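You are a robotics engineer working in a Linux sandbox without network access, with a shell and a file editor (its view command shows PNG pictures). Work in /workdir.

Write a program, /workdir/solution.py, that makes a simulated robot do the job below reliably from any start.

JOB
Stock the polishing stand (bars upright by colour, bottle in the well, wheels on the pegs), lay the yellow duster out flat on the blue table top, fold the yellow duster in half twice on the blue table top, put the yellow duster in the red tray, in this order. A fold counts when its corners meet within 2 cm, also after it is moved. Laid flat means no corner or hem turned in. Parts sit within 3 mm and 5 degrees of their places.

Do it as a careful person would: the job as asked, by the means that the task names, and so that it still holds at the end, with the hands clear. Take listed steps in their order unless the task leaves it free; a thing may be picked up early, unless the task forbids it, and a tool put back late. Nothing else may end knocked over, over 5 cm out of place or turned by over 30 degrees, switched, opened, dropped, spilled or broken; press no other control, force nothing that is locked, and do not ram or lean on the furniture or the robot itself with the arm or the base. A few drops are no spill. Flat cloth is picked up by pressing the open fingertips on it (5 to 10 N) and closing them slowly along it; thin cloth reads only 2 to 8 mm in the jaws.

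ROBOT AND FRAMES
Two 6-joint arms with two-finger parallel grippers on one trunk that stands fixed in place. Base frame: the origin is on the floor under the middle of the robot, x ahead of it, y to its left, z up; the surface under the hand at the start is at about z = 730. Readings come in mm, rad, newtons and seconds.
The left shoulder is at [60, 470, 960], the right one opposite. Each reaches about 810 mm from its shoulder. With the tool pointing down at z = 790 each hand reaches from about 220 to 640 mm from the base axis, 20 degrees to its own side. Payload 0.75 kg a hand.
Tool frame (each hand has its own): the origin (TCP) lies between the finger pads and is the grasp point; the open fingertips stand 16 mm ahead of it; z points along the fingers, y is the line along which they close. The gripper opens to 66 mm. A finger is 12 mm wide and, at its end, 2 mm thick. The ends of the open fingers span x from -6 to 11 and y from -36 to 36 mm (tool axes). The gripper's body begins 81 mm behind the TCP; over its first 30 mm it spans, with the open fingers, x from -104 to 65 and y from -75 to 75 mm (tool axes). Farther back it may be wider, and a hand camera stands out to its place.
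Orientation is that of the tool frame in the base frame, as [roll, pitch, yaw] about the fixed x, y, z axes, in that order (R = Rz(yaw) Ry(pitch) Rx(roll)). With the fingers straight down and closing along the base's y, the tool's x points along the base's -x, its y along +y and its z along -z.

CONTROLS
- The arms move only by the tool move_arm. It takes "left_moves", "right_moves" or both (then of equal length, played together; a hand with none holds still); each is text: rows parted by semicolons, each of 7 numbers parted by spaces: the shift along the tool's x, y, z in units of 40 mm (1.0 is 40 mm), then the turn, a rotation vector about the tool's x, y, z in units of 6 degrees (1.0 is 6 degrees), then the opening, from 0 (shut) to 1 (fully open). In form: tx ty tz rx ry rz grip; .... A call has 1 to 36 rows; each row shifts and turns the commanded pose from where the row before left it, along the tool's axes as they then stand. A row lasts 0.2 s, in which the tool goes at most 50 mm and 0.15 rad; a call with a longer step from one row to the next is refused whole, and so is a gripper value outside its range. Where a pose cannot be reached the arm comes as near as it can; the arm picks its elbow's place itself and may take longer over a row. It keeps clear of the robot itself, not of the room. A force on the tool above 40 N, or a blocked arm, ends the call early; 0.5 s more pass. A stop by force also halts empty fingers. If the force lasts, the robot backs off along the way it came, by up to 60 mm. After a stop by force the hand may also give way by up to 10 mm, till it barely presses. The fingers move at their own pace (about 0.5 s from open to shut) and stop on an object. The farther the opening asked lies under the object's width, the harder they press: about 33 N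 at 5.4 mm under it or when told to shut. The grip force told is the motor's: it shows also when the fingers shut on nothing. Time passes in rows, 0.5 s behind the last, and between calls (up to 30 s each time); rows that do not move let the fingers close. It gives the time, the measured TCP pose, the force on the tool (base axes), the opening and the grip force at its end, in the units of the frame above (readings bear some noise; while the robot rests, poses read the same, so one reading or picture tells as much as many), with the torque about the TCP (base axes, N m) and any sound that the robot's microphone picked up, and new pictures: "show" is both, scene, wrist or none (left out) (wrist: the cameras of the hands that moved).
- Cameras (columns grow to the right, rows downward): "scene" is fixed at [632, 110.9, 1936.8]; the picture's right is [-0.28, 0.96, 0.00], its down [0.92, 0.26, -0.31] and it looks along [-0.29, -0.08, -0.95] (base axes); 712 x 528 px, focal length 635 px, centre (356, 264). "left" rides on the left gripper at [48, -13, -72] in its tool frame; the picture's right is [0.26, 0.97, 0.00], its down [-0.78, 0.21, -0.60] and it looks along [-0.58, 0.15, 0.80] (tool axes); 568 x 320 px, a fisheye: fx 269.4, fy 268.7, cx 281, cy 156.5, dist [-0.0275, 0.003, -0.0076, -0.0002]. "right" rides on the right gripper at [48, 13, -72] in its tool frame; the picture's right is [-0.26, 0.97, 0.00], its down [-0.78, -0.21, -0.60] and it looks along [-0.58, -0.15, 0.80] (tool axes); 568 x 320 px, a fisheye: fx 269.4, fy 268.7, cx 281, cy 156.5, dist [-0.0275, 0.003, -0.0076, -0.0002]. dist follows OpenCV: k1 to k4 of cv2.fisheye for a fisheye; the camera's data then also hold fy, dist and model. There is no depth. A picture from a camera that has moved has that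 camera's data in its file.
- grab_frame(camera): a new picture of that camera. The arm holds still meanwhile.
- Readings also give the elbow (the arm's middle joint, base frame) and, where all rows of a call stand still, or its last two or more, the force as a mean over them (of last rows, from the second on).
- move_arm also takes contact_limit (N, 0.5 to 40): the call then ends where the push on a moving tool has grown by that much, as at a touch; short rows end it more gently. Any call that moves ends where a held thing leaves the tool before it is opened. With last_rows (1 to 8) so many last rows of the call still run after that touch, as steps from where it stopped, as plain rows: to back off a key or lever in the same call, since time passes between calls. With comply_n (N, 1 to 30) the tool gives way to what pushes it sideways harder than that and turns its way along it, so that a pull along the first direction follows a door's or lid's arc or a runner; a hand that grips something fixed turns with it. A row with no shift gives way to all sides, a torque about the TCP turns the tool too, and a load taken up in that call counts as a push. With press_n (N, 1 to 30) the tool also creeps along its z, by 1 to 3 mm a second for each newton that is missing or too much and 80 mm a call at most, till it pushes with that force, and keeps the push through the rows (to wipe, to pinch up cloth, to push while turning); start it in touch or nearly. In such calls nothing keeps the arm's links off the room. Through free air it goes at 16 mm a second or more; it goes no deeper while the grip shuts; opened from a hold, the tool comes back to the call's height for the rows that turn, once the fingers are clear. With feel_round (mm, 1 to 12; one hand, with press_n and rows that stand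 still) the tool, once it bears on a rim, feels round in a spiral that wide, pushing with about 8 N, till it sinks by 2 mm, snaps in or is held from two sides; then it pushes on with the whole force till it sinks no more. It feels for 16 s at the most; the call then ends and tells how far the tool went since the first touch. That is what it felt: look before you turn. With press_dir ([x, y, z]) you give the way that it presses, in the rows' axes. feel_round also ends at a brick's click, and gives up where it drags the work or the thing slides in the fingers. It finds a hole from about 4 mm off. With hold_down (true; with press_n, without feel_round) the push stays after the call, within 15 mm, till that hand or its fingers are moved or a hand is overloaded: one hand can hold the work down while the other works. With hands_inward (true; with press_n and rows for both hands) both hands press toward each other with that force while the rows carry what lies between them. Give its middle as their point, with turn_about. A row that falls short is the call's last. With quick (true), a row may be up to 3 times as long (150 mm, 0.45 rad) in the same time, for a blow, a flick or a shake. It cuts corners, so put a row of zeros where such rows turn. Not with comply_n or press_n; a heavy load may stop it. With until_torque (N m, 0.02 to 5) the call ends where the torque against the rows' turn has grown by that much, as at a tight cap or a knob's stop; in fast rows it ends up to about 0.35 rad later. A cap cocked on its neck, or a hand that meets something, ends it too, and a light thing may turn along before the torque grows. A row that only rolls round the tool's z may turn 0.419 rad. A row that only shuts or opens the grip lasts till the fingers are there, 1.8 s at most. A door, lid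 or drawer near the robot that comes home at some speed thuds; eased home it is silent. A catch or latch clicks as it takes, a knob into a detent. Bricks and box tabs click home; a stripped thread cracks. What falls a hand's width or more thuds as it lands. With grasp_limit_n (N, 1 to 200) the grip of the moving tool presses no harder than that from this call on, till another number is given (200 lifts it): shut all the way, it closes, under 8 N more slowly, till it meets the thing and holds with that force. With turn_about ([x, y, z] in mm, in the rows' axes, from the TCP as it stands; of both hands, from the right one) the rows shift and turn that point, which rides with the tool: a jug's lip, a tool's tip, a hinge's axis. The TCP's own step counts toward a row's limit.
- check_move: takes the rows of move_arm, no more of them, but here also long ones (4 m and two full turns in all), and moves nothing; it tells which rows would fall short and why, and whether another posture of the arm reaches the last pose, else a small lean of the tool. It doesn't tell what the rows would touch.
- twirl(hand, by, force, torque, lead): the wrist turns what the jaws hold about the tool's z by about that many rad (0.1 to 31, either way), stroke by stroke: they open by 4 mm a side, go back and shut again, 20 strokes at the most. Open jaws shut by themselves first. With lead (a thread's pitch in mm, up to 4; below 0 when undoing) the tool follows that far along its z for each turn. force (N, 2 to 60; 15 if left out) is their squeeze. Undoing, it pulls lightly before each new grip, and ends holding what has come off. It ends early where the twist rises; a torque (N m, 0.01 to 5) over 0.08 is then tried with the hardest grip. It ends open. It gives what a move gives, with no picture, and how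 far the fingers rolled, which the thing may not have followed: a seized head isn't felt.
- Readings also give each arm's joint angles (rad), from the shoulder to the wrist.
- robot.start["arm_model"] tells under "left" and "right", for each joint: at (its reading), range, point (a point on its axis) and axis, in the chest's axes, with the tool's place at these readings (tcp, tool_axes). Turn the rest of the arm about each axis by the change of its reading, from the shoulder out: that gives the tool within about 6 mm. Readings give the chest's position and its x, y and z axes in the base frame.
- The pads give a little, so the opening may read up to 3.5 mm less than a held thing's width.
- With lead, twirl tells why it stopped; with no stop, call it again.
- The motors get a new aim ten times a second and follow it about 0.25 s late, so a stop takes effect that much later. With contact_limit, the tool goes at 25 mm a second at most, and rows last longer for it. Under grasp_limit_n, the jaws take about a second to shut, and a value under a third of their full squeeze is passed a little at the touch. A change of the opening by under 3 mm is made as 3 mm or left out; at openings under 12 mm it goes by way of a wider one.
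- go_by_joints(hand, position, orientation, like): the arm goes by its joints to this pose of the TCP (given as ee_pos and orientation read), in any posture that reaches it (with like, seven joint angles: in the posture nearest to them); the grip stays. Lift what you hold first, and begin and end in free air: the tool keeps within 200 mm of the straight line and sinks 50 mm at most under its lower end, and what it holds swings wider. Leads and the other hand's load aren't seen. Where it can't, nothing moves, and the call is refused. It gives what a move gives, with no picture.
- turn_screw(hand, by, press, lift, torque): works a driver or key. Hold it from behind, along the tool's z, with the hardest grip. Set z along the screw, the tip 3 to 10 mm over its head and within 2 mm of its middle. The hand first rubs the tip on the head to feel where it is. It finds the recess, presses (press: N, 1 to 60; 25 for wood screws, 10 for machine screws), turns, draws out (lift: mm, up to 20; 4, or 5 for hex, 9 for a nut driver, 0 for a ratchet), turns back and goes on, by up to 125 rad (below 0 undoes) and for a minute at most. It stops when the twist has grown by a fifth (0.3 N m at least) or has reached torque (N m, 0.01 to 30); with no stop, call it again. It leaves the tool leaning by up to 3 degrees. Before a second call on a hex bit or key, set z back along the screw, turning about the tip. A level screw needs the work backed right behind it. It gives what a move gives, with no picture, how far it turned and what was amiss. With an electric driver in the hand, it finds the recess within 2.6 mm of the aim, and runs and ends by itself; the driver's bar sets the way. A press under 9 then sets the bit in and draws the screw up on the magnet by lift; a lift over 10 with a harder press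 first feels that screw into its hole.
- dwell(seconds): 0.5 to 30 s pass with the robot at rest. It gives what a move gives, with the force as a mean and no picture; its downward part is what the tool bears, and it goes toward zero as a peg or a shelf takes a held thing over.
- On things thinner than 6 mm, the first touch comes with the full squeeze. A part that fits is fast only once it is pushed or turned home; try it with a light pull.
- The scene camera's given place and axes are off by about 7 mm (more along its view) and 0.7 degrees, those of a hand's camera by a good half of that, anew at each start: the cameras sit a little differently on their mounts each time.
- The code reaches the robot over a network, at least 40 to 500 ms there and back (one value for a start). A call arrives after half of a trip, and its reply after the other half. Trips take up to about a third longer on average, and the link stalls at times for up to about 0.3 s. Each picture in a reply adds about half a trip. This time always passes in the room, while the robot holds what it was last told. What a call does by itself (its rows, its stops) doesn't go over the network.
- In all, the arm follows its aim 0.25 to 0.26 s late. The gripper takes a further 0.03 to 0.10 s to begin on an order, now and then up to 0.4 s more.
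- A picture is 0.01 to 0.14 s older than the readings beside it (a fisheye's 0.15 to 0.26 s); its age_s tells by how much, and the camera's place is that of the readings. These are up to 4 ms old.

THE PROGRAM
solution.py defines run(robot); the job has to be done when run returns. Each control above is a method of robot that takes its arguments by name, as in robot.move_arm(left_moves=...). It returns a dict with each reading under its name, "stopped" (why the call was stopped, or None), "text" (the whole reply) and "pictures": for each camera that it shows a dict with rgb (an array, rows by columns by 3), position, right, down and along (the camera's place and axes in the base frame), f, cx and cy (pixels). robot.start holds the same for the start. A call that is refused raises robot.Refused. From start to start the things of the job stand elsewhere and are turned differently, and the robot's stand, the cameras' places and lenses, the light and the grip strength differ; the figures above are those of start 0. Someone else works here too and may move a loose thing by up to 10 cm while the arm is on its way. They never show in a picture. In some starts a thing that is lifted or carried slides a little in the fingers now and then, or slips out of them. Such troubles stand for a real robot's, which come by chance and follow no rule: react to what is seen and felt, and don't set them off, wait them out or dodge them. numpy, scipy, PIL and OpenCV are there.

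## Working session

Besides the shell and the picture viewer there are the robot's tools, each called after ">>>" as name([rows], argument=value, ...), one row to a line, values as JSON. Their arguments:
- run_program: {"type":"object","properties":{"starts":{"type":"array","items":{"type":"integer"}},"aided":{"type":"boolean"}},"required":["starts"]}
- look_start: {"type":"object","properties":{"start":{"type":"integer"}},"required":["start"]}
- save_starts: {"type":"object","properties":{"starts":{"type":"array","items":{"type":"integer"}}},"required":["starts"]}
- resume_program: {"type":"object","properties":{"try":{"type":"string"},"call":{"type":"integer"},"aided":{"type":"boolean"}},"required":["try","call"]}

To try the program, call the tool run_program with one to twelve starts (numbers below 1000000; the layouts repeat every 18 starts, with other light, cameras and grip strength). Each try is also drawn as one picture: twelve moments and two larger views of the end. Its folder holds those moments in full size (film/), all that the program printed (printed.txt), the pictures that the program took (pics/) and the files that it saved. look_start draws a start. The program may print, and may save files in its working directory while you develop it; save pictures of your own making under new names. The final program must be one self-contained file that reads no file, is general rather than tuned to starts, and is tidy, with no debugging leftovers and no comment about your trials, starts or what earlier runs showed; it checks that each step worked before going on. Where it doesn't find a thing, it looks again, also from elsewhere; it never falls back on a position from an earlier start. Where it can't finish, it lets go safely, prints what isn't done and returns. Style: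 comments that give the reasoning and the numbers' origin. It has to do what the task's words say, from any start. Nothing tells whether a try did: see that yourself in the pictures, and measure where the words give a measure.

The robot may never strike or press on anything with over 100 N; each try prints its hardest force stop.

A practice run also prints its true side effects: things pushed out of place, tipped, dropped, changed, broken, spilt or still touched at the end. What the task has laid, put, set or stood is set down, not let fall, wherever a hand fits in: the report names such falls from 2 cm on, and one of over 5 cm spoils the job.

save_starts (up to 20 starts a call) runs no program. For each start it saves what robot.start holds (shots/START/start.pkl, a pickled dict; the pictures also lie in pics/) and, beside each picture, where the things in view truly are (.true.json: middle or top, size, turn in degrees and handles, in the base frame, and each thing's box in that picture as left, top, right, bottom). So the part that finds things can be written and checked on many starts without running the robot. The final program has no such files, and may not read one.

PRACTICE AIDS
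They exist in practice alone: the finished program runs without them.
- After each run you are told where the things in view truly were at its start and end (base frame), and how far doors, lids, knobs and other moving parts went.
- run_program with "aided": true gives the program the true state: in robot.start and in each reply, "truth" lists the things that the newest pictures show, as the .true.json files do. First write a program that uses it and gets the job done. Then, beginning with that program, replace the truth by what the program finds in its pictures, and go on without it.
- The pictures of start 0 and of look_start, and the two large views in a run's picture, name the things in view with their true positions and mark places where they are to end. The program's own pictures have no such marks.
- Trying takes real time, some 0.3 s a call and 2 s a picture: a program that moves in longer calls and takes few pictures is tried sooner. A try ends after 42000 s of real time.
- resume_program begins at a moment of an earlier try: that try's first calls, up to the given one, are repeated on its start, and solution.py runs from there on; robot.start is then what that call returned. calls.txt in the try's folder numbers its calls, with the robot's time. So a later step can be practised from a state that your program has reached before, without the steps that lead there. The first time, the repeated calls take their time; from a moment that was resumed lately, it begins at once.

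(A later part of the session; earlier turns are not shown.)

```bash
cd /workdir && cat src/55_cloth.py src/10_arm.py
```

```text
# ---------------------------------------------------------------- seeing the duster

SIDE = 292.0                            # of the square duster, measured in pictures of it lying flat
STEP = 2.0
BLUNT = 10.0                            # a corner that stays so far inside the square is turned in
SHORTEST_HEM = 85.0                     # on less there is no room for both hands


def cross(a, b):
    return a[..., 0] * b[..., 1] - a[..., 1] * b[..., 0]


def meeting(first, second):
    """Where two lines, a point and a direction each, cross."""
    (a, u), (b, v) = first, second
    return a + u * cross(b - a, v) / (cross(u, v) + 1e-9)


class Corner:
    """A point of the outline with the directions of the two borders that leave it."""

    def __init__(self, point, legs, bow, view):
        self.point, self.legs = point, legs
        self.inward = unit(legs[0] + legs[1])
        self.angle = np.arccos(np.clip(legs[0] @ legs[1], -1, 1))
        # How unlike the duster's own corner it is, whose hems run straight and at a right angle: 1 to 2 for those.
        self.doubt = abs(self.angle - np.pi / 2) / (10 * DEG) + bow / 2
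        # Folds make corners too, but mostly blunt ones, and their bulges are unevenly lit.
        grid = np.array([(a, b, 1) for a in range(5, 50, 3) for b in range(5, 50, 3) if a + b < 62], float)
        shade = np.log(view.colours(view.project(grid @ [[*legs[0], 0], [*legs[1], 0], at(point, 2)]), 0.5)[:, :2].mean(1) + 4)
        uneven = np.std(shade - grid @ np.linalg.lstsq(grid, shade, rcond=None)[0])
        self.chance = 1 / (1 + np.exp(max(0.0, self.angle - np.pi / 2) / (10 * DEG)) * (uneven / 0.06) ** 1.6)

    @property
    def clean(self):
        return self.doubt < 3.3

    def inside(self, depth):
        return self.point + depth * self.inward


class Hem:
    """A straight stretch of the outline from a corner on; a whole one ends at the next corner."""

    def __init__(self, start, end, side, whole, chance=1.0, doubt=0.0):
        self.start, self.end, self.whole, self.chance, self.doubt = start, end, whole, chance, doubt
        self.way, self.length = unit(end - start), norm(end - start)
        self.inward = side * left_of(self.way)


class Cloth:
    """The duster's outline on the table, counterclockwise, with a point every STEP mm."""

    def __init__(self, view, blob, height):
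        self.view = view
        contours = cv2.findContours(blob.astype(np.uint8), cv2.RETR_EXTERNAL, cv2.CHAIN_APPROX_NONE)[0]
        pixels = gaussian_filter1d(max(contours, key=len)[:, 0].astype(float), 1.0, axis=0, mode="wrap")
        pixels = self.on_edge(pixels)
        points = view.lift(pixels, height)[:, :2]
        if cross(points, np.roll(points, -1, 0)).sum() < 0:
            points = points[::-1]
        along = np.r_[0, np.cumsum(norm(points - np.roll(points, -1, 0)))]
        self.outline = np.array([np.interp(np.arange(0, along[-1], STEP), along[:-1], axis) for axis in points.T]).T
        self.area = cross(points, np.roll(points, -1, 0)).sum() / 2
        self.middle = view.lift(mask_pixels(blob).mean(0), height)[:2]
        pixels = view.project(np.c_[self.outline, np.full(len(self.outline), TABLE_Z + height)])
        columns, rows = np.rint(pixels).astype(int).T
        self.free = view.shows(pixels) & grown(view.clear, -3)[rows.clip(0, blob.shape[0] - 1),
                                                               columns.clip(0, blob.shape[1] - 1)]

    def on_edge(self, pixels):
        """Move border pixels to where the colour is half way from yellow to its surroundings."""
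        along = unit(np.roll(pixels, -2, 0) - np.roll(pixels, 2, 0))
        normals, offsets = np.c_[-along[:, 1], along[:, 0]], np.arange(-3, 3.1, 0.5)
        yellow = self.view.colours(pixels[:, None] + offsets[:, None] * normals[:, None]) @ (1.0, 0.3, -1.0)
        change = np.diff(yellow, axis=1) ** 2
        shift = change @ (offsets[1:] - 0.25) / (change.sum(1) + 1e-6)
        return pixels + gaussian_filter1d(shift, 1.0, mode="wrap")[:, None] * normals

    def corners(self):
        """The outline's convex bends, sharpest first."""
        points, span = self.outline, int(30 / STEP)
        back, ahead = unit(np.roll(points, span, 0) - points), unit(np.roll(points, -span, 0) - points)
        angles = np.arctan2(cross(ahead, back), np.sum(ahead * back, 1)) % (2 * np.pi)
        found = []
        for k in np.argsort(angles):
            around = np.arange(k - span, k + span + 1) % len(points)
            if angles[k] > 140 * DEG or angles[around].min() < angles[k] or not self.free[around[5:-5]].all():
                continue
            lines, bow = [], 0.0
            for side in (1, -1):
                leg = (k + side * np.arange(int(8 / STEP), int(60 / STEP))) % len(points)
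                leg = points[leg[self.free[leg]]] if self.free[leg].sum() > 8 else points[leg]
                axes = np.linalg.svd(leg - leg.mean(0))[2]
                lines.append((leg.mean(0), axes[0] * np.sign(axes[0] @ (leg.mean(0) - points[k]))))
                bow = max(bow, np.abs((leg - leg.mean(0)) @ axes[1]).max())
            meet = meeting(*lines)
            blunt = norm(meet - points[k])
            found.append(Corner(meet if blunt < 8 else points[k], (lines[0][1], lines[1][1]), max(bow, blunt / 3), self.view))
        return found

    def hems(self):
        """The straight stretches of the outline that begin at a corner."""
        corners, found = [corner for corner in self.corners() if corner.doubt < 4.5], []
        for corner, side in itertools.product(corners, (1, -1)):
            first = np.argmin(norm(self.outline - corner.point))
            indices = (first + side * np.arange(int((SIDE + 24) / STEP))) % len(self.outline)
            run = self.outline[indices] - corner.point
            for k in range(len(run) - 1, int(SHORTEST_HEM / STEP), -1):
                way, length = unit(run[k]), norm(run[k])
                if (np.abs(cross(run[:k], way)).max() < 4 + length / 30 and way @ corner.legs[side < 0] > np.cos(20 * DEG)
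                        and length > SHORTEST_HEM and self.free[indices[:k]].mean() > 0.8):
                    partners = [other for other in corners if norm(other.point - corner.point - run[k]) < 28
                                and norm(other.point - corner.point) > SIDE - 30]
                    if not partners or partners[0].chance < corner.chance:
                        found.append(Hem(corner.point, corner.point + run[k], side, False, corner.chance, corner.doubt))
                    if partners and side > 0:
                        # A fold across the duster has two square corners as well, so a whole hem is less sure.
                        other = partners[0]
                        chance = np.sort([corner.chance, other.chance]) @ (0.3, 0.7) - 0.15
                        found.append(Hem(corner.point, other.point, side, True, chance, max(corner.doubt, other.doubt)))
                    break
        return found

    def rectangle(self):
        """Corners of the rectangle along whose sides most of the outline runs, counterclockwise."""
        points = self.outline[self.free]
        (x, y), size, angle = cv2.minAreaRect(points.astype(np.float32))

        def misses(v):
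            local = np.abs((points - v[:2]) @ rot_z(v[2])[:2, :2])
            return (local - v[3:]).max(1)

        v = least_squares(misses, [x, y, angle * DEG, size[0] / 2, size[1] / 2], loss="cauchy",
                          f_scale=2.0, x_scale=[1, 1, 0.01, 1, 1]).x
        return v[:2] + (v[3:] * [(1, 1), (-1, 1), (-1, -1), (1, -1)]) @ rot_z(v[2])[:2, :2].T

    def frame(self):
        """That rectangle's middle, the direction of its sides that point away from the robot, and its depth and width."""
        corners = self.rectangle()
        sides = np.roll(corners, -1, 0) - corners
        k = np.argmax(unit(sides)[:, 0])
        return corners.mean(0), unit(sides[k]), norm(sides[[k, k - 1]])

    def end(self, way, width, guess, depth):
        """The middle of the duster's last `depth` mm along `way`, and the direction that this end faces.
        The duster is `width` wide there, with its middle about in line with the point `guess`."""
        points = self.outline[self.free]
        front = (points @ way).max(initial=-1e3)
        points = points[points @ way > front - depth]
        if len(points) * STEP < 0.6 * width:
            raise Lost

        def misses(v):
            local = (points - v[:2]) @ rot_z(angle_of(way) + v[2])[:2, :2]
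            return np.r_[softened(np.maximum(local[:, 0], np.abs(local[:, 1]) - width / 2), 2.0), cross(way, v[:2] - guess) / 20]

        starts = [guess + (front - 3 - guess @ way) * way + aside * left_of(way) for aside in (0, -20, 20)]
        v = min((least_squares(misses, [*start, 0.0], x_scale=[1, 1, 0.01]) for start in starts), key=lambda fit: fit.cost).x
        return v[:2], rot_z(angle_of(way) + v[2])[:2, 0]

    def beyond(self, point, way):
        """By how much the border lies past a point near it, along `way`; 0 if that border is hidden."""
        along, aside = ((self.outline[self.free] - point) @ np.c_[way, left_of(way)]).T
        near = (np.abs(along) < 30) & (np.abs(aside) < 62)
        return np.median(along[near]) if near.sum() > 8 else 0.0

    def chord(self, point, way, half_width=12.0):
        """The middle and the length of the cloth's extent along `way` through a point."""
        offsets = self.outline - point
        along = offsets[np.abs(cross(offsets, way)) < half_width] @ way
        if not along.min(initial=0) < 0 < along.max(initial=0):
            raise Lost
        back, front = np.median(along[along < 0]), np.median(along[along > 0])
        return point + (back + front) / 2 * way, front - back

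    def nearest(self, point):
        return self.outline[np.argmin(norm(self.outline - point))]

    def square(self):
        """Whether the whole square shows, its corners perhaps turned in."""
        return np.abs(sides_of(self.rectangle()) - SIDE).max() < 22

    def quad(self):
        """Where the hems would meet if they ran straight on at each corner of that rectangle."""
        corners, meets = self.rectangle(), []
        for k, corner in enumerate(corners):
            lines = []
            for other in corners[[k - 1, k - 3]]:
                way, offsets = unit(other - corner), self.outline - corner
                along, aside = offsets @ way, cross(way, offsets)
                near = (np.abs(aside) < 25) & (along > 30) & (along < 150)
                fit = least_squares(lambda v: v[0] + v[1] * along[near] / 100 - aside[near], [0, 0], loss="cauchy").x if near.any() else (0, 0)
                lines.append((corner + fit[0] * left_of(way), way + fit[1] / 100 * left_of(way)))
            meets.append(meeting(*lines))
        return np.array(meets)

    def shortfalls(self):
        """How far the outline stays from each of those points."""
        return np.array([norm(self.outline - corner).min() for corner in self.quad()])

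    def sides(self):
        """The hems of that square, less what is turned in at their ends."""
        corners, trims = self.quad(), [1.4 * short * (short > BLUNT) for short in self.shortfalls().clip(0, 35)]
        ways = unit(corners - np.roll(corners, 1, 0))
        return [Hem(corners[k - 1] + trims[k - 1] * ways[k], corners[k] - trims[k] * ways[k], 1, True,
                    1 - 0.6 * (trims[k - 1] > 0) - 0.6 * (trims[k] > 0)) for k in range(4)]

    def flat(self, blunt):
        return (self.area > 0.96 * SIDE ** 2 and np.abs(sides_of(self.rectangle()) - SIDE).max() < 14
                and self.shortfalls().max() < blunt)

    def folded(self, length):
        """Whether the outline is a neat rectangle, half the duster's side by `length`. A fold's bend takes up to 5 mm,
        and layers that miss each other by 2 cm add 1 cm or more."""
        size = np.sort(self.frame()[2])
        excess = size - (SIDE / 2, length)
        return -11 < excess.min() and excess.max() < 10 and self.area > 0.93 * size.prod() and self.shortfalls().max() < 18


def sides_of(corners):
    return norm(corners - np.roll(corners, -1, 0))


def cloth_in(view, height=2.0):
    """The duster as a picture shows it, taken to lie so high over the table; None if it doesn't show."""
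    # The arms are known only roughly by their poses. Better, all that is neither duster nor table hides something.
    known, view.clear = view.clear, np.ones_like(view.clear)
    yellow, (u, v) = view.painted("yellow"), (view.chroma - view.reference).transpose(2, 0, 1)
    view.clear = known | grown(grown(yellow | (v - u > -0.2) & (view.light > 22), 2), -2)
    found = blobs(grown(grown(yellow, 2), -2), 300)
    return Cloth(view, found[0], height) if found else None
# ---------------------------------------------------------------- arms

ROW_MM, ROW_RAD = 48.0, 0.145           # just under what a row may do


class Arm:
    """One arm. Its joint angles are taken in the right arm's sense and always with the elbow up."""

    def __init__(self, name, start):
        self.name = name
        model = start["arm_model"][name]
        points, chest = np.array(model["point"]), np.array([0.0, 0.0, start["chest position"][2]])
        upper = points[3] - points[1]
        self.shoulder = points[1] + chest
        self.upper, self.fore = norm(upper), norm(points[5] - points[3])
        self.hand = norm(np.array(model["tcp"]) - points[5])
        self.crook = np.arctan2(norm(upper[:2]), upper[2]) - model["at"][1]
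        ranges = np.delete(np.array(model["range"]), 2, axis=0)
        # Stay off the joints' ends, off the stretched elbow and off the straight wrist.
        self.low = np.maximum(ranges[:, 0] + 0.08, [-9, -9, self.crook + 0.27, -2.0, 0.2, -9])
        self.high = np.minimum(ranges[:, 1] - 0.06, [9, 9, 2.75, 2.0, 9, 9])
        self.offset = np.zeros(6)       # true joint angles less their readings, found by calibration
        self.side = np.zeros(6)         # the way each joint last moved, -1 to 1
        self.slack = np.zeros(3)        # how far the aim lies inside what the hand presses on
        self.aim_R = DOWN.copy()        # rows are given in the commanded axes; they start straight down
        self.opening = FULL_OPEN
        self.read(start)

    def read(self, reply):
        turn = Rotation.from_euler("xyz", reply[self.name + "_orientation"]).as_matrix()
        self.read_pose = Pose(reply[self.name + "_ee_pos"], turn)
        self.read_q = self.solve(self.read_pose)
        self.width = reply[self.name + "_width"]
        self.force = np.array(reply[self.name + "_contact_force"])

    @property
    def q(self):
        return self.read_q + self.offset

    @property
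    def pose(self):
        return self.forward(self.q)

    def joints_at(self, q):
        """Elbow and wrist."""
        heading = rot_z(q[0])
        elbow = self.shoulder + heading @ rot_y(q[1] + self.crook)[:, 2] * self.upper
        return elbow, elbow + heading @ rot_y(q[1] + q[2])[:, 2] * self.fore

    def forward(self, q):
        R = rot_z(q[0]) @ rot_y(q[1] + q[2]) @ rot_z(q[3]) @ rot_y(q[4]) @ rot_z(q[5])
        return Pose(self.joints_at(q)[1] + self.hand * R[:, 2], R)

    def solve(self, pose):
        """Joint angles for a tool pose; beyond its reach the arm comes out stretched."""
        w = pose.p - self.hand * pose.R[:, 2] - self.shoulder
        cos_bend = (w @ w - self.upper ** 2 - self.fore ** 2) / (2 * self.upper * self.fore)
        bend = np.arccos(np.clip(cos_bend, -1, 1))
        slope = np.arctan2(np.hypot(w[0], w[1]), w[2])
        slope -= np.arctan2(self.fore * np.sin(bend), self.upper + self.fore * np.cos(bend))
        heading = np.arctan2(w[1], w[0])
        M = (rot_z(heading) @ rot_y(slope + bend)).T @ pose.R
        return np.array([heading, slope - self.crook, bend + self.crook, np.arctan2(M[1, 2], M[0, 2]),
                         np.arccos(np.clip(M[2, 2], -1, 1)), np.arctan2(M[2, 1], -M[2, 0])])

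    def room(self, pose):
        """How far the joint nearest to its limit stays off it; below zero the pose is out of reach."""
        q = self.solve(pose)
        return min((q - self.low).min(), (self.high - q).min())

    def play(self, q):
        """How far friction leaves each joint behind its aim: half the gap between the step responses
        in the two directions. It grows with the load, so at the shoulder with the wrist's reach."""
        reach = norm((self.joints_at(q)[1] - self.shoulder)[:2])
        return np.array([2.2, 2.5 + 0.028 * reach, 4.0, 2.0, 2.0, 1.0]) * 1e-3

    def aims(self, path):
        """Poses to command so that the true hand runs through `path`, friction allowed for."""
        last, side = self.q, self.side.copy()
        poses, sides = [self.forward(self.read_q + self.play(last) * side).moved(self.slack)], [side]
        for pose in path:
            q = np.clip(self.solve(pose), self.low - 0.05, self.high + 0.05)
            side = np.clip(side + (q - last) / 1e-3, -1, 1)     # a step of 2 mrad counts as a reversal
            poses.append(self.forward(q - self.offset + self.play(q) * side))
            sides.append(side)
            last = q
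        return poses, sides

    def swing(self, goal, here=None, speed=34.0):
        """A path through free air: the TCP on a straight line, the wrist unwinding as its joints must."""
        here = here or self.pose
        q0, q1 = self.solve(here), self.solve(goal)

        def along(part):
            by_joints = self.forward(q0 + part * (q1 - q0))
            return Pose(here.p + part * (goal.p - here.p), by_joints.R)

        steps = [along(part) for part in np.linspace(0, 1, 9)]
        if min(self.room(pose) for pose in steps[1:-1]) < min(0.0, self.room(here)):
            def along(part):
                return self.forward(q0 + part * (q1 - q0))
            steps = [along(part) for part in np.linspace(0, 1, 9)]
        return [along(part) for part in eased(rows_needed(steps, speed))]


def rows_needed(poses, speed):
    pairs = list(zip(poses, poses[1:]))
    return max(sum(norm(b.p - a.p) for a, b in pairs) / speed,
               sum(norm(rotvec(b.R @ a.R.T)) for a, b in pairs) / 0.11)


def eased(rows):
    """Fractions of a way that takes `rows` rows at full speed, with a soft start and stop."""
    count = int(np.ceil(rows + (1.5 if rows > 1 else 0.5)))
    index = np.arange(count) + 0.5
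    pace = np.minimum(1.0, np.minimum(index, count - index) / 1.5)
    return np.cumsum(pace) / pace.sum()


def line(start, goal, speed=30.0):
    """A straight path, `speed` mm a row at the most."""
    return [start.toward(goal, part) for part in eased(rows_needed([start, goal], speed))]


def through(poses, speed=30.0):
    return [pose for a, b in zip(poses, poses[1:]) for pose in line(a, b, speed)]


class Mover:
    """Plays paths of true tool poses on the robot."""

    def __init__(self, robot):
        self.robot = robot
        self.left, self.right = Arm("left", robot.start), Arm("right", robot.start)
        self.arms = (self.left, self.right)

    def other(self, arm):
        return self.left if arm is self.right else self.right

    def play(self, paths, openings=None, pressing=False, **options):
        """Run {arm: poses}. `openings` gives an arm one width, or one for each pose.

        With `pressing` the path ends against something. Returns why the robot stopped, or None.
        """
        count = max(len(path) for path in paths.values())
        tracks = {}
        for arm, path in paths.items():
            widths = list(np.atleast_1d((openings or {}).get(arm, arm.opening)))
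            widths += widths[-1:] * (count - len(widths))
            tracks[arm] = (*arm.aims(list(path) + [path[-1]] * (count - len(path))), widths)
        rows = {arm: [] for arm in paths}
        for i in range(count):
            pieces = max(max(norm(aims[i + 1].p - aims[i].p) / ROW_MM,
                             norm(rotvec(aims[i + 1].R @ aims[i].R.T)) / ROW_RAD)
                         for aims, _, _ in tracks.values())
            pieces = int(pieces / (3 if options.get("quick") else 1)) + 1
            for arm, (aims, sides, widths) in tracks.items():
                step = ((aims[i + 1].p - aims[i].p) / pieces, rotvec(aims[i + 1].R @ aims[i].R.T) / pieces)
                rows[arm] += [(*step, widths[i], sides[i + 1])] * pieces
        stopped = None
        for first in range(0, len(next(iter(rows.values()))), 36):
            stopped = self.send({arm: rows[arm][first:first + 36] for arm in paths}, options)
            if stopped:
                break
        for arm, path in paths.items():
            short = path[-1].p[2] - arm.pose.p[2]
            arm.slack = min(0.0, short) * UP if pressing and not stopped else np.zeros(3)
        return stopped

    def send(self, rows, options):
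        texts, turns = {}, {}
        for arm, steps in rows.items():
            R, lines, turns[arm] = arm.aim_R, [], []
            for shift, turn, width, _ in steps:
                numbers = [*(R.T @ shift / 40), *(R.T @ turn / (6 * DEG)), np.clip(width / FULL_OPEN, 0, 1)]
                lines.append(" ".join("%.5f" % number for number in numbers))
                R = rot(turn) @ R
                turns[arm].append(R)
            texts[arm.name + "_moves"] = ";".join(lines)
        reply = self.robot.move_arm(**texts, **options)
        for arm in self.arms:
            arm.read(reply)
        for arm, steps in rows.items():
            done = -1
            if reply["stopped"]:
                words = reply["stopped"].replace(":", " ").replace(",", " ").split()
                numbers = [int(b) for a, b in zip(words, words[1:]) if a == "row" and b.isdigit()]
                done = min(numbers[0], len(steps)) - 1 if numbers else -1
            arm.aim_R, arm.opening, arm.side = turns[arm][done], steps[done][2], steps[done][3]
            if norm(rotvec(arm.aim_R @ arm.read_pose.R.T)) > 5 * DEG:
                arm.aim_R = arm.read_pose.R     # the robot has taken its aim back to where it stands
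        return reply["stopped"]

    def go(self, arm, *goals, speed=30.0, opening=None, **options):
        """Straight lines through the goals."""
        openings = None if opening is None else {arm: opening}
        return self.play({arm: through([arm.pose, *goals], speed)}, openings, **options)

    def hold_still(self, openings, rows=1, **options):
        """Rows without motion, in which the fingers go to {arm: width, or one width for each row}."""
        steps = {arm: [(np.zeros(3), np.zeros(3), width, arm.side) for width in np.resize(widths, rows)]
                 for arm, widths in openings.items()}
        return self.send(steps, options)

    def press(self, arm, force, way):
        """Creep straight down, by about `way` mm, till the hand pushes with `force`."""
        rows = min(36, int(max(0.0, way) / 3.2) + 4)        # through the air it creeps 16 mm a second
        self.play({arm: [arm.pose.raised(-1.5)] * rows}, pressing=True,
                  press_n=force, press_dir=list(arm.aim_R.T @ -UP))

    def settle(self, goals, within=1.2, tries=3):
        """Correct what friction has left between the hands and their goals."""
        for _ in range(tries):
            off = {arm: [goal] for arm, goal in goals.items()
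                   if norm((arm.pose.p - goal.p) * [1, 1, 0.5]) > within}
            if not off:
                return
            self.play(off)
```

```bash
cd /workdir && cat dev/debug.py dev/main_g.py dev/main_k5.py; cat dev/fk.sh; cat dev/resume.txt; ls runs | tail -15
```

```text
import pickle, time, traceback
np.set_printoptions(suppress=True, precision=1, linewidth=220)
_OUT = open('out.txt', 'w')
_STATE = {'n': 0, 't': 0, 'log': [], 'w0': time.time()}
def note(*words):
    print('[%d %.0fs %.0fw]' % (_STATE['n'], _STATE['t'], time.time() - _STATE['w0']), *[('%.2f' % w if isinstance(w, float) else w) for w in words], file=_OUT, flush=True)
class Spy:
    def __init__(s, robot): s.r = robot; s.start = robot.start; s.Refused = robot.Refused; s.truth = robot.start.get('truth')
    def __getattr__(s, name):
        def call(**k):
            r = getattr(s.r, name)(**k); _STATE['n'] += 1; _STATE['t'] = r.get('time', _STATE['t'])
            if r.get('truth'): s.truth = r['truth']
            s.last = r
            if r.get('stopped'): note('STOP', r['stopped'][:70])
            ex = [l for l in r['text'].split('\n') if not l.startswith(('time', 'left_', 'right_', 'chest', 'left joints', 'right joints', 'taken', 'stopped', 'stops so far'))]
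            if ex: note('TEXT', ' / '.join(ex)[:200])
            return r
        return call
_look = World.look
def _spy_look(self, arm=None):
    v = _look(self, arm)
    d = dict(rgb=v.rgb.astype(np.uint8), lens=v.lens.__dict__, p=v.pose.p, R=v.pose.R, clear=np.packbits(v.clear), ref=v.reference, name=arm.name if arm else 'scene',
             truth=getattr(self.robot, 'truth', None), hands={a.name: (a.pose.p, a.pose.R, a.width) for a in self.arms}, given={k: self.given[k] + self.errors[k] for k in ('stand', 'table') if k in self.given})
    pickle.dump(d, open('v%03d.pkl' % _STATE['n'], 'wb'))
    v.number = _STATE['n']
    return v
World.look = _spy_look
def save_world(w, f='world.pkl'):
    pickle.dump(dict(errors=w.errors, given={k: (v.p, v.R) if isinstance(v, Pose) else v for k, v in w.given.items()}, refs=w.references), open(f, 'wb'))
class _P(pickle.Pickler):
    def persistent_id(s, o):
        if isinstance(o, Pose): return ('Pose', o.p, o.R)
        if isinstance(o, Part): return ('Part', o.colour, o.pose.p, o.pose.R)
        if isinstance(o, Arm): return ('Arm', o.name)
        if isinstance(o, (View, Matches, Spy)): return ('none',)
        return None
def checkpoint(w, tag=''):
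    note('CHECKPOINT', tag)
    d = {k: v for k, v in w.__dict__.items() if k not in ('robot', 'sightings', 'left', 'right', 'arms')}
    _P(open('ck%03d.pkl' % _STATE['n'], 'wb')).dump(dict(w=d, arms={a.name: a.__dict__ for a in w.arms}, n=_STATE['n'], truth=w.robot.truth))
def restore(cls, robot, path):
    w = cls.__new__(cls); w.robot = Spy(robot); w.left = Arm.__new__(Arm); w.right = Arm.__new__(Arm); w.arms = (w.left, w.right); w.sightings = []
    class U(pickle.Unpickler):
        def persistent_load(s, i): return Pose(i[1], i[2]) if i[0] == 'Pose' else getattr(w, i[1]) if i[0] == 'Arm' else Part(i[1], Pose(i[2], i[3])) if i[0] == 'Part' else None
    d = U(open(path, 'rb')).load(); w.__dict__.update(d['w'])
    for k, v in d['arms'].items(): getattr(w, k).__dict__.update(v)
    _STATE['n'] = d['n']
    if not w.robot.truth: w.robot.truth = d['truth']
    return w
def resumed(robot):
    """The checkpoint, of those named in dev/resume.txt, that fits the state in which this run begins."""
    if robot.start['time'] < 0.5: return None
    class U(pickle.Unpickler):
        def persistent_load(s, i): return i
    def miss(path):
        d = U(open(path, 'rb')).load()
        return sum(norm(d['arms'][n]['read_pose'][1] - robot.start[n + '_ee_pos']) for n in ('left', 'right'))
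    paths = ['/workdir/runs/' + l.strip() for l in open('/workdir/dev/resume.txt') if l.strip()]
    best = min(paths, key=miss); note('resumed', best, miss(best))
    return best
def true(w, name): return [t for t in (w.robot.truth or []) if t['name'] == name]
def cloth_truth(w, tag=''):
    if tag in ('tent', 'sheet', 'laid') or tag.endswith('!'): w.look()
    t = true(w, 'yellow duster')
    if not t: note(tag, 'no cloth truth'); return None
    c = np.array(t[0]['own_corners']); c[:, 2] -= 730
    note(tag, 'CLOTH', c.astype(int).tolist(), 'top', t[0]['top_z'] - 730, 'open', t[0].get('lies_open'))
    return c
def report(w, tag, cloth, ok=None):
    t = true(w, 'yellow duster'); m, ahead, size = cloth.frame()
    words = [np.round(size), 'short %d' % cloth.shortfalls().max(), 'fill %.3f' % (cloth.area / size.prod()), round(angle_of(ahead) / DEG), ok]
    if t:
        t = t[0]; c = np.array(t['own_corners']) - (0, 0, 730)
        local = np.c_[(c[:, :2] - m) @ np.array([ahead, left_of(ahead)]).T, c[:, 2]]
        gaps = [(round(norm(c[i] - c[j])), round(norm((c[i] - c[j])[:2]))) for i in range(4) for j in range(i) if norm(c[i] - c[j]) < 120]
        words = [np.round(local).astype(int).tolist(), 'top', round(t['top_z'] - 730), 'GAP', gaps if len(gaps) < 3 else np.max(gaps, 0)] + words
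    note('=', tag, *words); checkpoint(w)
    if ok is not None and PEEK and size.min() < 185:
        for side in (1, -1) if size.max() > 200 else (1,):
            spy_corner(w, m + size[0] / 2 * ahead + side * size[1] / 2 * left_of(ahead), angle_of(-ahead - side * left_of(ahead)), tag + ' LR'[side])
        w.park()
def spy_corner(w, corner, heading, tag=''):
    body = hand_points(66); columns = w.obstacles()
    for turn, arm in itertools.product((0, 25, -25, 45, -45, 90, -90), w.arms if tag[-1] != 'R' else w.arms[::-1]):
        h = heading + turn * DEG; way = rot_z(h)[:2, 0]
        poses = [tips_at(at(corner + 10 * way + s * 16 * left_of(way), 50), h, -10 * DEG) for s in (1, -1)]
        if all(min(arm.room(p), arm.room(hovering(p, FLIGHT))) > 0.03 and columns.clearance(p(body)) > 8 for p in poses):
            w.park(w.other(arm)); w.fly(arm, poses[0], opening=66); a = w.look(arm).number
            w.go(arm, poses[1]); b = w.look(arm).number
            note('PAIR', tag, a, b, arm.name, turn, corner)
            w.go(arm, hovering(arm.pose, FLIGHT)); return
    note('no peek', tag)
PEEK = False
import resource
PEEK = True
LIMIT = 72 * 60
_next = Spreader.next_move
def _limited(self, cloth, done):
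    if time.time() - _STATE['w0'] > LIMIT: raise Failed('time')
    return _next(self, cloth, done)
Spreader.next_move = _limited
def run(robot):
    path = resumed(robot)
    w = restore(Folder, robot, path) if path else Folder(Spy(robot))
    try:
        if not path:
            w.calibrate(); w.find_tray(w.look()); note('STOCKED', see_to_stand(w)); checkpoint(w)
        note('bed', w.bed, 'RSS', resource.getrusage(0).ru_maxrss // 1024)
        w.moves_left = 200
        while time.time() - _STATE['w0'] < LIMIT - 15 * 60:
            note('DUSTER', see_to_duster(w))
        note('STAND', see_to_stand(w), 'RSS', resource.getrusage(0).ru_maxrss // 1024)
    except Exception:
        note(traceback.format_exc())
def run(robot):
    w = restore(Folder, robot, resumed(robot))
    try:
        job = queued(); cloth = rel(w, 'start')
        exec(job, globals(), dict(w=w, c=cloth))
    except Exception:
        note(traceback.format_exc())
#!/bin/sh
for r in "$@"; do for f in runs/${r}*/out.txt; do echo $f; grep -h -E '\] (= |JOB|held|hang|down|apex|open|pinched|LOST|STOP|tab|CARRY|path)|Error|Lost' $f | grep -v '= start' | cut -d']' -f2- | cut -c1-200; done; done
079_start0/ck300.pkl
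079_start0/ck280.pkl
093_start0/ck300.pkl
101_start36/ck252.pkl
101_start36/ck236.pkl
101_start41/ck239.pkl
101_start41/ck223.pkl
101_start43/ck401.pkl
101_start47/ck262.pkl
101_start47/ck246.pkl
101_start37/ck255.pkl
101_start37/ck271.pkl
101_start40/ck220.pkl
101_start36/ck278.pkl
106_start47
107_start47
108_start47
109_start48
109_start49
109_start50
109_start51
109_start52
109_start53
109_start54
109_start55
109_start56
109_start57
109_start61
109_start62
```

```bash
cd /workdir && cat sim/cl.py sim/rig.py sim/e1.py; which gcc cc g++ clang tcc; python3 -c "import numba" ; nproc
```

```text
"""my own rough model of the duster (numpy, guessed parameters) and two floating hands; mm, vertex mass 1"""
import os; os.environ['OMP_NUM_THREADS']=os.environ['OPENBLAS_NUM_THREADS']='1'
import sys; sys.path.insert(0,'/workdir/dev')
import numpy as np, time, cv2, scipy.sparse as sp
from scipy.spatial.transform import Rotation
N=13; NV=N*N; G=9810.
def cr(u,v): return u[:,[1,2,0]]*v[:,[2,0,1]]-u[:,[2,0,1]]*v[:,[1,2,0]]
def dot(u,v): return np.einsum('ij,ij->i',u,v)
FV=np.array([(x,side*out,16-up) for side in (1,-1) for up in (0,60) for x in (-1.4-0.19*up,8.2+0.15*up) for out in (0,2+0.45*up)]); FS=np.repeat([1,-1],8)
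FQ=[(0,1,3,2),(0,2,6,4),(1,3,7,5),(0,1,5,4),(2,3,7,6)]
FT=np.array([t for a,b,c,d in FQ for t in ((a,b,c),(a,c,d))]); FE=np.array([(0,1),(1,3),(3,2),(2,0),(0,4),(1,5),(2,6),(3,7)])
DEF=dict(dt=0.0008,mut=0.4,muc=0.5,muf=1.0,c=22.,yld=45.,tray=(400,425),ks=0.25,kd=0.25,kc=1.,air=0.5,thick=2.5)
class Sim:
    def __init__(s,**k):
        P=s.P={**DEF,**k}; h=292/(N-1); g=(np.arange(N)-6)*h; s.x0=np.array([(x,y,0) for x in g for y in g])/1000
        s.tri=np.array([t for i in range(N-1) for j in range(N-1) for a in [i*N+j] for t in ((a,a+N,a+N+1),(a,a+N+1,a+1))]); E={}
        for t in s.tri:
            for i in range(3): E[t[i],t[(i+1)%3]]=t[(i+2)%3]
        s.H=np.array([(a,b,c,E[b,a]) for (a,b),c in E.items() if a<b and (b,a) in E]); s.E=np.array(sorted({tuple(sorted(e)) for e in E})); ne=len(s.E)
        s.D=sp.csr_matrix((np.tile([-1.,1],ne),s.E.ravel(),np.arange(ne+1)*2),(ne,NV)); s.DT=s.D.T.tocsr(); s.L0=np.linalg.norm(s.D@s.x0,axis=1)*1000; s.L=s.L0.copy()
        s.ke=np.where(s.L0>h*1.1,P['kd'],P['ks'])
        L=np.linalg.norm(s.x0[s.H[:,0]]-s.x0[s.H[:,1]],axis=1)*1000; s.k=P['c']**3*G/h**2*L*L/(h*h)*2*P['dt']**2; s.rest=np.zeros(len(L)); s.th=np.zeros(len(L)); s.idx=(s.H.T[:,:,None]*3+np.arange(3)).ravel()
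        tx,ty=P['tray']; rim=np.array([(tx+a*102.5,ty+b*102.5,z) for z in (-5,24) for a,b in ((1,1),(-1,1),(-1,-1),(1,-1))]); o=NV+32
        s.x=np.vstack([s.x0*1000,np.zeros((32,3)),rim]); s.v=np.zeros_like(s.x)      # v: mm per step
        s.AT=np.vstack([s.tri,*[FT+NV+8*i for i in range(4)],[(o+a,o+b,o+c) for i in range(4) for j in [(i+1)%4] for a,b,c in ((i,j,j+4),(i,j+4,i+4))]])
        s.AE=np.vstack([s.E,*[FE+NV+8*i for i in range(4)],[(o+4+i,o+4+(i+1)%4) for i in range(4)]]); V=np.arange(len(s.x))
        s.okVT=~(V[:,None,None]==s.AT).any(2)&((V[:,None]<NV)|(s.AT[:,0]<NV))
        s.okEE=~(s.E[:,None,:,None]==s.AE[None,:,None,:]).any((2,3))&(np.arange(ne)[:,None]<np.arange(len(s.AE)))
        s.aim={}; s.pins={}; s.ids=np.zeros(0,int); s.n=s.T=np.zeros((0,3)); s.xb=None; s.count=0; s.TT=np.zeros((NV,2)); s.fb=0
        for n,y in (('left',1),('right',-1)): s.put(n,np.array([0,1000.*y,500]),np.eye(3),66)
    def X(s): return s.x[:NV].copy()
    def setX(s,X): s.x[:NV]=X; s.v[:]=0; s.xb=None; s.L=np.linalg.norm(s.D@X,axis=1)
    def bend(s):
        a,b,c,d=(s.x[s.H[:,i]] for i in range(4)); e=b-a; ca=c-a; da=d-a; n1=cr(e,ca); n2=cr(da,e); l2=dot(e,e); l=np.sqrt(l2)
        th=np.arctan2(dot(cr(n2,n1),e)/l,dot(n1,n2)); dth=(th-s.th+np.pi)%(2*np.pi)-np.pi; s.th=th=s.th+dth
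        y=np.radians(s.P['yld']); s.rest=np.clip(s.rest,np.minimum(th,3.1)-y,np.maximum(th,-3.1)+y)
        T=-s.k*(th-s.rest+dth*1.5+6*(th-th.clip(-3.04,3.04)))
        g1=n1*(T*l/np.maximum(dot(n1,n1),5e4))[:,None]; g2=n2*(T*l/np.maximum(dot(n2,n2),5e4))[:,None]; gb=-(dot(ca,e)/l2)[:,None]*g1-(dot(da,e)/l2)[:,None]*g2
        s.fb=np.bincount(s.idx,np.concatenate([-g1-g2-gb,gb,g1,g2]).ravel(),3*NV).reshape(-1,3)-s.v[:NV]*s.P['air']*s.P['dt']; s.fb[:,2]-=G*s.P['dt']**2
    def broad(s):
        x=s.x.astype(np.float32); s.xb=s.x.copy(); m=7; T=x[s.AT]; lo,hi=T.min(1)-m,T.max(1)+m; ok=s.okVT.copy()
        for k in range(3): ok&=(x[:,None,k]>lo[:,k])&(x[:,None,k]<hi[:,k])
        s.vt=np.nonzero(ok); T=x[s.AE]; lo,hi=T.min(1)-m/2,T.max(1)+m/2; ok=s.okEE.copy(); ne=len(s.E)
        for k in range(3): ok&=(hi[:ne,None,k]>lo[:,k])&(lo[:ne,None,k]<hi[:,k])
        i,j=np.nonzero(ok); a=x[s.E[i,0]]; u=x[s.E[i,1]]-a; c=x[s.AE[j,0]]; w=x[s.AE[j,1]]-c; r=a-c; A,B,C,D,E=dot(u,u),dot(u,w),dot(w,w),dot(u,r),dot(w,r)
        p=((B*E-C*D)/(A*C-B*B+1)).clip(0,1); q=((B*p+E)/C).clip(0,1); p=((B*q-D)/A).clip(0,1); d=r+p[:,None]*u-q[:,None]*w; k=dot(d,d)<m*m; s.ee=i[k],j[k]
    def narrow(s):
        x=s.x
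        if s.xb is None or np.abs(x-s.xb).max()>3.5: s.broad()
        i,j=s.vt; t=s.AT[j]; a=x[t[:,0]]; u=x[t[:,1]]-a; w=x[t[:,2]]-a; r=x[i]-a; A,B,C,D,E=dot(u,u),dot(u,w),dot(w,w),dot(u,r),dot(w,r); det=A*C-B*B+1e-6
        p=(C*D-B*E)/det; q=(A*E-B*D)/det; k=np.flatnonzero((p>-.02)&(q>-.02)&(p+q<1.02)); p,q=p[k],q[k]
        I1=np.c_[i[k],t[k]]; W1=np.c_[np.ones(len(k)),p+q-1,-p,-q]; n1=cr(u[k],w[k]); id1=i[k]*1000+j[k]
        i,j=s.ee; a=x[s.E[i,0]]; u=x[s.E[i,1]]-a; c=x[s.AE[j,0]]; w=x[s.AE[j,1]]-c; r=a-c; A,B,C,D,E=dot(u,u),dot(u,w),dot(w,w),dot(u,r),dot(w,r); det=A*C-B*B+1e-6
        p=(B*E-C*D)/det; q=(A*E-B*D)/det; k=np.flatnonzero((p>0)&(p<1)&(q>0)&(q<1)&(det>0.06*A*C)); p,q=p[k],q[k]
        I=np.vstack([I1,np.c_[s.E[i[k]],s.AE[j[k]]]]); W=np.vstack([W1,np.c_[1-p,p,q-1,-q]]); n=np.vstack([n1,cr(u[k],w[k])]); ids=np.r_[id1,1000000+i[k]*1000+j[k]]
        n/=np.sqrt(dot(n,n))[:,None]+1e-9; gap=dot(n,np.einsum('ij,ijk->ik',W,x[I])); sign=np.sign(gap); T=np.zeros_like(n)
        if len(s.ids):
            at=np.searchsorted(s.ids,ids).clip(0,len(s.ids)-1); old=s.ids[at]==ids; sign[old]=np.sign(dot(s.n[at[old]],n[old])); T[old]=s.T[at[old]]
        gap*=sign; k=(gap<5)&(gap>-2.5); I,W=I[k],W[k]; s.n=(n*sign[:,None])[k]; s.ids=ids[k]; s.T=T[k]; rigid=(I>=NV).any(1)
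        s.W=sp.csr_matrix((W.ravel(),I.ravel(),np.arange(len(I)+1)*4),(len(I),len(x))); s.WT=s.W.T
        s.thick=np.where(rigid,1.0,s.P['thick']); s.mu=np.where((I>=NV+32).any(1),s.P['mut'],np.where(rigid,s.P['muf'],s.P['muc']))
        aW=np.abs(W)*(I<NV); load=np.bincount(I.ravel(),(aW*aW.sum(1)[:,None]).ravel(),len(x)); s.kk=np.minimum(0.2,0.9/(load[I].max(1,initial=0)+1e-6))[:,None]
    def step(s):
        P=s.P; x,v=s.x,s.v; s.count+=1
        if s.xb is None or s.count>=s.next: s.narrow(); s.next=s.count+int(np.clip(1.2/(np.abs(v).max()+1e-6),3,24))
        if s.count%3==0: s.bend()
        e=s.D@x[:NV]; L=np.sqrt(dot(e,e)); dl=L-s.L0; f=s.fb-s.DT@(e*((s.ke*np.maximum(dl,dl*P['kc'])+0.08*(L-s.L))/L)[:,None]); s.L=L
        if len(s.ids):
            u=s.W@v; un=dot(u,s.n); pen=s.thick-dot(s.W@x,s.n); Nf=np.maximum(0,pen-0.5*un)*(pen>0); ut=u-un[:,None]*s.n; T=s.T+ut
            T*=np.minimum(1,s.mu*Nf/(np.sqrt(dot(T,T))+1e-12))[:,None]; f+=(s.WT@(s.kk*(Nf[:,None]*s.n-1.5*T+0.5*s.T)))[:NV]; s.T=T
        pen=1.25-x[:NV,2]; Nf=np.maximum(0,pen-0.7*v[:NV,2])*(pen>0); T=s.TT+v[:NV,:2]; T*=np.minimum(1,P['mut']*Nf/(np.hypot(T[:,0],T[:,1])+1e-12))[:,None]; f[:,2]+=0.25*Nf; f[:,:2]-=0.15*(1.7*T-0.7*s.TT); s.TT=T
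        v[:NV]+=f
        for n,(vs,W,Wi,A) in s.pins.items():
            h=s.sl(n); v[vs]+=(Wi@(0.25*(A@x[h]-W@x[vs])+0.6*(A@v[h]-W@v[vs]))).clip(-1.5,1.5)
        x+=v
    def sl(s,n): o=NV+16*(n=='right'); return slice(o,o+16)
    def fix(s,n,items):
        if not items: s.pins.pop(n,None); return
        vs=np.unique([s.tri[t] for t,*_ in items]); W=np.zeros((len(items),len(vs))); A=np.zeros((len(items),16))
        for i,(t,b,loc,side) in enumerate(items):
            W[i,np.searchsorted(vs,s.tri[t])]=b
            for k,sd in enumerate((1,-1)): A[i,8*k:8*k+8]=np.r_[loc,1]@np.linalg.pinv(np.c_[FV[8*k:8*k+8],np.ones(8)])*(0.5 if side==0 else side==sd)
        s.pins[n]=vs,W,W.T@np.linalg.inv(W@W.T+0.05*np.eye(len(W))),A
    def cast(s,o,u):
        """(distance, triangle, weights) of the layers on a line"""
        T=s.X()[s.tri]; A=np.stack([T[:,1]-T[:,0],T[:,2]-T[:,0],np.tile(-u,(len(T),1))],2); ok=np.abs(np.linalg.det(A))>1; A[~ok]=np.eye(3)
        r=np.linalg.solve(A,(o-T[:,0])[...,None])[...,0]; hit=ok&(r[:,0]>=0)&(r[:,1]>=0)&(r[:,:2].sum(1)<1)
        return sorted([(r[t,2],t,(1-r[t,0]-r[t,1],r[t,0],r[t,1])) for t in np.flatnonzero(hit)],key=lambda h:h[0])
    def under(s,n,p,R,w):
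        out=[]
        for side in (1,-1):
            for x in (-1.4,8.2):
                o=p+R@(x,side*(w/2+1),16); o[2]=0; out.append((side,o,s.cast(o,np.array([0,0,1.]))))
        return out
    def clamp(s,n):
        p,R,w=s.hand(n); items=[]; layers=0
        for x,z in ((-1.4,14),(8.2,14),(3.4,6),(3.4,-2)):
            hits=[h for h in s.cast(p+R@(x,0,z),R[:,1]) if abs(h[0])<w/2+3]; layers=max(layers,len(hits))
            items+=[(t,b,(x,(i-(len(hits)-1)/2)*2.4,z),0) for i,(_,t,b) in enumerate(hits)]
        s.fix(n,items); return layers
    def hand(s,n): a=s.aim[n]; return a[0]*1000,a[1],a[2]*1000
    def verts(s,p,R,w): return (FV+np.outer(FS*w/2,(0,1,0)))@R.T+p
    def put(s,n,p,R,w): s.aim[n]=[p/1000,R.copy(),w/1000]; s.x[s.sl(n)]=s.verts(p,R,w); s.v[s.sl(n)]=0; s.xb=None
    def row(s,goals,T=0.2):
        k=int(T/s.P['dt'])
        for n,(p,R,w) in goals.items(): s.aim[n]=[p/1000,R.copy(),w/1000]
        for n in s.aim: s.v[s.sl(n)]=(s.verts(*s.hand(n))-s.x[s.sl(n)])/k
        s.next=0
        for i in range(k): s.step()
        s.v[NV:]=0
    def save(s): return dict(x=s.X(),rest=s.rest.copy(),th=s.th.copy())
    def load(s,S): s.setX(S['x']); s.rest=S['rest'].copy(); s.th=S['th'].copy(); s.pins={}; s.ids=np.zeros(0,int)
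    def corners(s): return s.X()[[0,N*(N-1),N*N-1,N-1]]
"""the program's own motions on the model"""
from cl import *
from dry import *
import lib,dry
Z=np.array([0,0,730.])
def cloth_truth(*a): pass
lib.cloth_truth=cloth_truth
def outline(X,tri):
    im=np.zeros((1000,900),np.uint8)
    for t in tri: cv2.fillConvexPoly(im,np.rint((X[t,:2]+(0,300))*8).astype(np.int32),1,shift=3)
    P=gaussian_filter1d(max(cv2.findContours(im,cv2.RETR_EXTERNAL,cv2.CHAIN_APPROX_NONE)[0],key=len)[:,0]-(0,300.),2.0,axis=0,mode='wrap')
    if cross(P,np.roll(P,-1,0)).sum()<0: P=P[::-1]
    c=Cloth.__new__(Cloth); a=np.r_[0,np.cumsum(norm(P-np.roll(P,-1,0)))]
    c.outline=np.array([np.interp(np.arange(0,a[-1],STEP),a[:-1],x) for x in P.T]).T; c.area=cross(P,np.roll(P,-1,0)).sum()/2
    c.middle=mask_pixels(im).mean(0)-(0,300); c.free=np.ones(len(c.outline),bool); return c
def draw(s,X=None,az=35,el=28,scale=1.5,centre=None,size=(420,300),hands=True):
    X=s.X() if X is None else X; c=(X.min(0)+X.max(0))/2 if centre is None else centre; e=np.array([np.cos(az*DEG)*np.cos(el*DEG),np.sin(az*DEG)*np.cos(el*DEG),np.sin(el*DEG)]); r=unit(np.cross(UP,e)); u=np.cross(e,r)
    pr=lambda P:np.c_[(P-c)@r*scale+size[0]/2,-(P-c)@u*scale+size[1]/2,(P-c)@e]; V=pr(X); im=np.full((size[1],size[0],3),(120,140,170),np.uint8); zb=np.full(im.shape[:2],-1e9); L=unit(np.array([.3,-.4,.85]))
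    for t in s.tri:
        A=V[t]; x0,y0=np.floor(A[:,:2].min(0)).astype(int).clip(0); x1,y1=np.minimum(np.ceil(A[:,:2].max(0)).astype(int)+1,size); M=np.c_[A[:,:2],np.ones(3)]
        if x1<=x0 or y1<=y0 or abs(np.linalg.det(M))<1: continue
        yy,xx=np.mgrid[y0:y1,x0:x1]; b=np.dstack([xx,yy,np.ones_like(xx)])@np.linalg.inv(M); z=b@A[:,2]; m=(b.min(2)>=-1e-6)&(z>zb[y0:y1,x0:x1])
        n=unit(np.cross(X[t[1]]-X[t[0]],X[t[2]]-X[t[0]])); col=np.array((250,215,60) if n@e>0 else (250,150,70))*(0.62+0.38*(n@L)*np.sign(n@e))
        zb[y0:y1,x0:x1][m]=z[m]; im[y0:y1,x0:x1][m]=(col*np.where(b.min(2)[m]<0.025,0.8,1)[:,None]).astype(np.uint8)
    for k,i in enumerate([0,N*(N-1),N*N-1,N-1]): q=tuple(V[i,:2].astype(int).tolist()); cv2.circle(im,q,2,(255,0,255),-1); cv2.putText(im,str(k),(q[0]+3,q[1]),0,.35,(120,0,120),1)
    for n in s.aim if hands else ():
        p,R,w=s.hand(n)
        for side in (1,-1): cv2.polylines(im,[pr(p+np.array([(-9,side*w/2,-24),(-1.4,side*w/2,16),(8.2,side*w/2,16),(14,side*w/2,-24)])@R.T)[:,:2].astype(np.int32)],False,(0,0,0),1)
    return im
class Rig:
    def __init__(r,ck='109_start54/ck236.pkl',**k):
        w=r.w=restore('/workdir/runs/'+ck); s=r.s=Sim(tray=w.tray.p[:2],**k); r.held={}; r.film=[]; r.every=0; r.count=0; r.view={}
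        w.play=r.play; w.hold_still=r.still; w.press=r.press; w.fly=r.fly; w.park=r.park; w.duster=lambda h=0: outline(s.X(),s.tri); w.look=lambda *a:None; w.rig=r
    def flat(r,turn=0,yaw=0.,shift=(0,0),seed=0,noise=0.):
        s=r.s; s.setX(s.x0*1000@rot_z(turn*np.pi/2+yaw).T+(*(r.w.bed+shift),1.3)); s.rest=np.random.default_rng(seed).normal(0,noise*DEG,len(s.rest)); s.th[:]=0; r.park(); s.row({},0.3)
    def snap(r,**k): r.film.append(draw(r.s,**{**r.view,**k}))
    def park(r,*arms):
        for a in arms or r.w.arms: r.s.put(a.name,np.array([0,1000. if a.name=='left' else -1000,500]),DOWN,66); a.width=a.opening=66; r.s.pins.pop(a.name,None); r.held.pop(a.name,None)
    def fly(r,arm,goal,opening=None,**k):
        arm.width=arm.opening=arm.opening if opening is None else opening; r.s.put(arm.name,goal.p-Z,goal.R,arm.width); arm.read_q=arm.solve(goal)-arm.offset
    def press(r,arm,force,way):
        s,n,P=r.s,arm.name,arm.pose; w=s.hand(n)[2]; U=s.under(n,P.p-Z,P.R,w); tipz=[(P.p-Z+P.R@(x,side*(w/2+1),16))[2] for side in (1,-1) for x in (-1.4,8.2)]
        if n in r.held: U=[(side,o,[h for h in hits if h[0]<z+1]) for (side,o,hits),z in zip(U,tipz)]
        gaps=np.array([z-(1+1.5*len(h) if h else 0) for z,(_,_,h) in zip(tipz,U)]); P=P.raised(-gaps.min()); gaps-=gaps.min()
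        items=[(t,b,P.R.T@(o+(0,0,1.2+1.9*i)-P.p+Z)-(0,side*w/2,0),side) for k,(side,o,hits) in enumerate(U) if gaps[k//2*2:k//2*2+2].min()<1.6 for i,(_,t,b) in enumerate(hits) if r.all_layers or i==len(hits)-1]
        s.row({n:(P.p-Z,P.R,s.aim[n][2]*1000)},0.15); s.fix(n,items); s.row({},0.1); arm.read_q=arm.solve(P)-arm.offset; r.held.pop(n,None)
    all_layers=True
    def still(r,openings,rows=1,**o): r.play({a:[a.pose]*rows for a in openings},{a:np.resize(v,rows) for a,v in openings.items()},pressing=True)
    def play(r,paths,openings=None,pressing=False,**o):
        s=r.s; count=max(map(len,paths.values()))
        for a in paths:
            if not pressing and a.name not in r.held: s.pins.pop(a.name,None)
        for i in range(count):
            goals={}; shut=[]
            for a,path in paths.items():
                P=path[min(i,len(path)-1)]; ws=np.atleast_1d((openings or {}).get(a,a.opening)); wd=ws[min(i,len(ws)-1)]; n=a.name
                if wd>0 and n in r.held: r.held.pop(n); s.pins.pop(n,None)
                if wd==0 and a.opening>0: shut.append(a)
                a.opening=wd; a.width=wd if n not in r.held else a.width; goals[n]=(P.p-Z,P.R,8. if a in shut else r.held.get(n,wd)); a.read_q=a.solve(P)-a.offset
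            idle=not s.pins and np.abs(s.v).max()<30*s.P['dt'] and all(g[0][2]-25>s.X()[:,2].max() and s.hand(n)[0][2]-25>s.X()[:,2].max() for n,g in goals.items())
            if idle:
                for n,g in goals.items(): s.put(n,*g)
                continue
            s.row(goals)
            for a in shut:
                k=s.clamp(a.name); a.width=1+1.3*k if k else 0; r.held[a.name]=2.5*k+0.5; s.aim[a.name][2]=r.held[a.name]/1000
            r.count+=1
            if r.every and r.count%r.every==0: r.snap()
    def report(r,tag=''):
        r.park(); r.s.row({},0.4); c=r.w.duster(); m,ahead,size=c.frame(); C=r.s.corners(); local=np.c_[(C[:,:2]-m)@np.array([ahead,left_of(ahead)]).T,C[:,2]]
        g=[(round(norm(C[i]-C[j])),round(norm((C[i]-C[j])[:2]))) for i in range(4) for j in range(i) if norm(C[i]-C[j])<120]
        print('=',tag,np.round(local).astype(int).tolist(),'top',round(r.s.X()[:,2].max()),'GAP',g if len(g)<3 else np.max(g,0),np.round(size),'t %.0f'%(time.time()-T0),flush=True); return c
T0=time.time()
from rig import *
k=eval(sys.argv[1]); r=Rig(**k); w=r.w; r.flat(noise=3); c=r.report(); r.view=dict(scale=1.1); r.every=8
try:
    w.fold_across(c); c=r.report('f1'); r.snap(); r.every=4; r.view={}
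    w.fold_along(c); c=r.report('f2'); r.snap(scale=2)
except Lost: print('lost'); r.snap()
show(r.film,4,1,out='/workdir/v/%s.png'%sys.argv[2])
2which: no gcc in (/usr/local/sbin:/usr/local/bin:/usr/sbin:/usr/bin:/sbin:/bin)
which: no cc in (/usr/local/sbin:/usr/local/bin:/usr/sbin:/usr/bin:/sbin:/bin)
which: no g++ in (/usr/local/sbin:/usr/local/bin:/usr/sbin:/usr/bin:/sbin:/bin)
which: no clang in (/usr/local/sbin:/usr/local/bin:/usr/sbin:/usr/bin:/sbin:/bin)
which: no tcc in (/usr/local/sbin:/usr/local/bin:/usr/sbin:/usr/bin:/sbin:/bin)
Traceback (most recent call last):
  File "<string>", line 1, in <module>
    import numba
ModuleNotFoundError: No module named 'numba'
```

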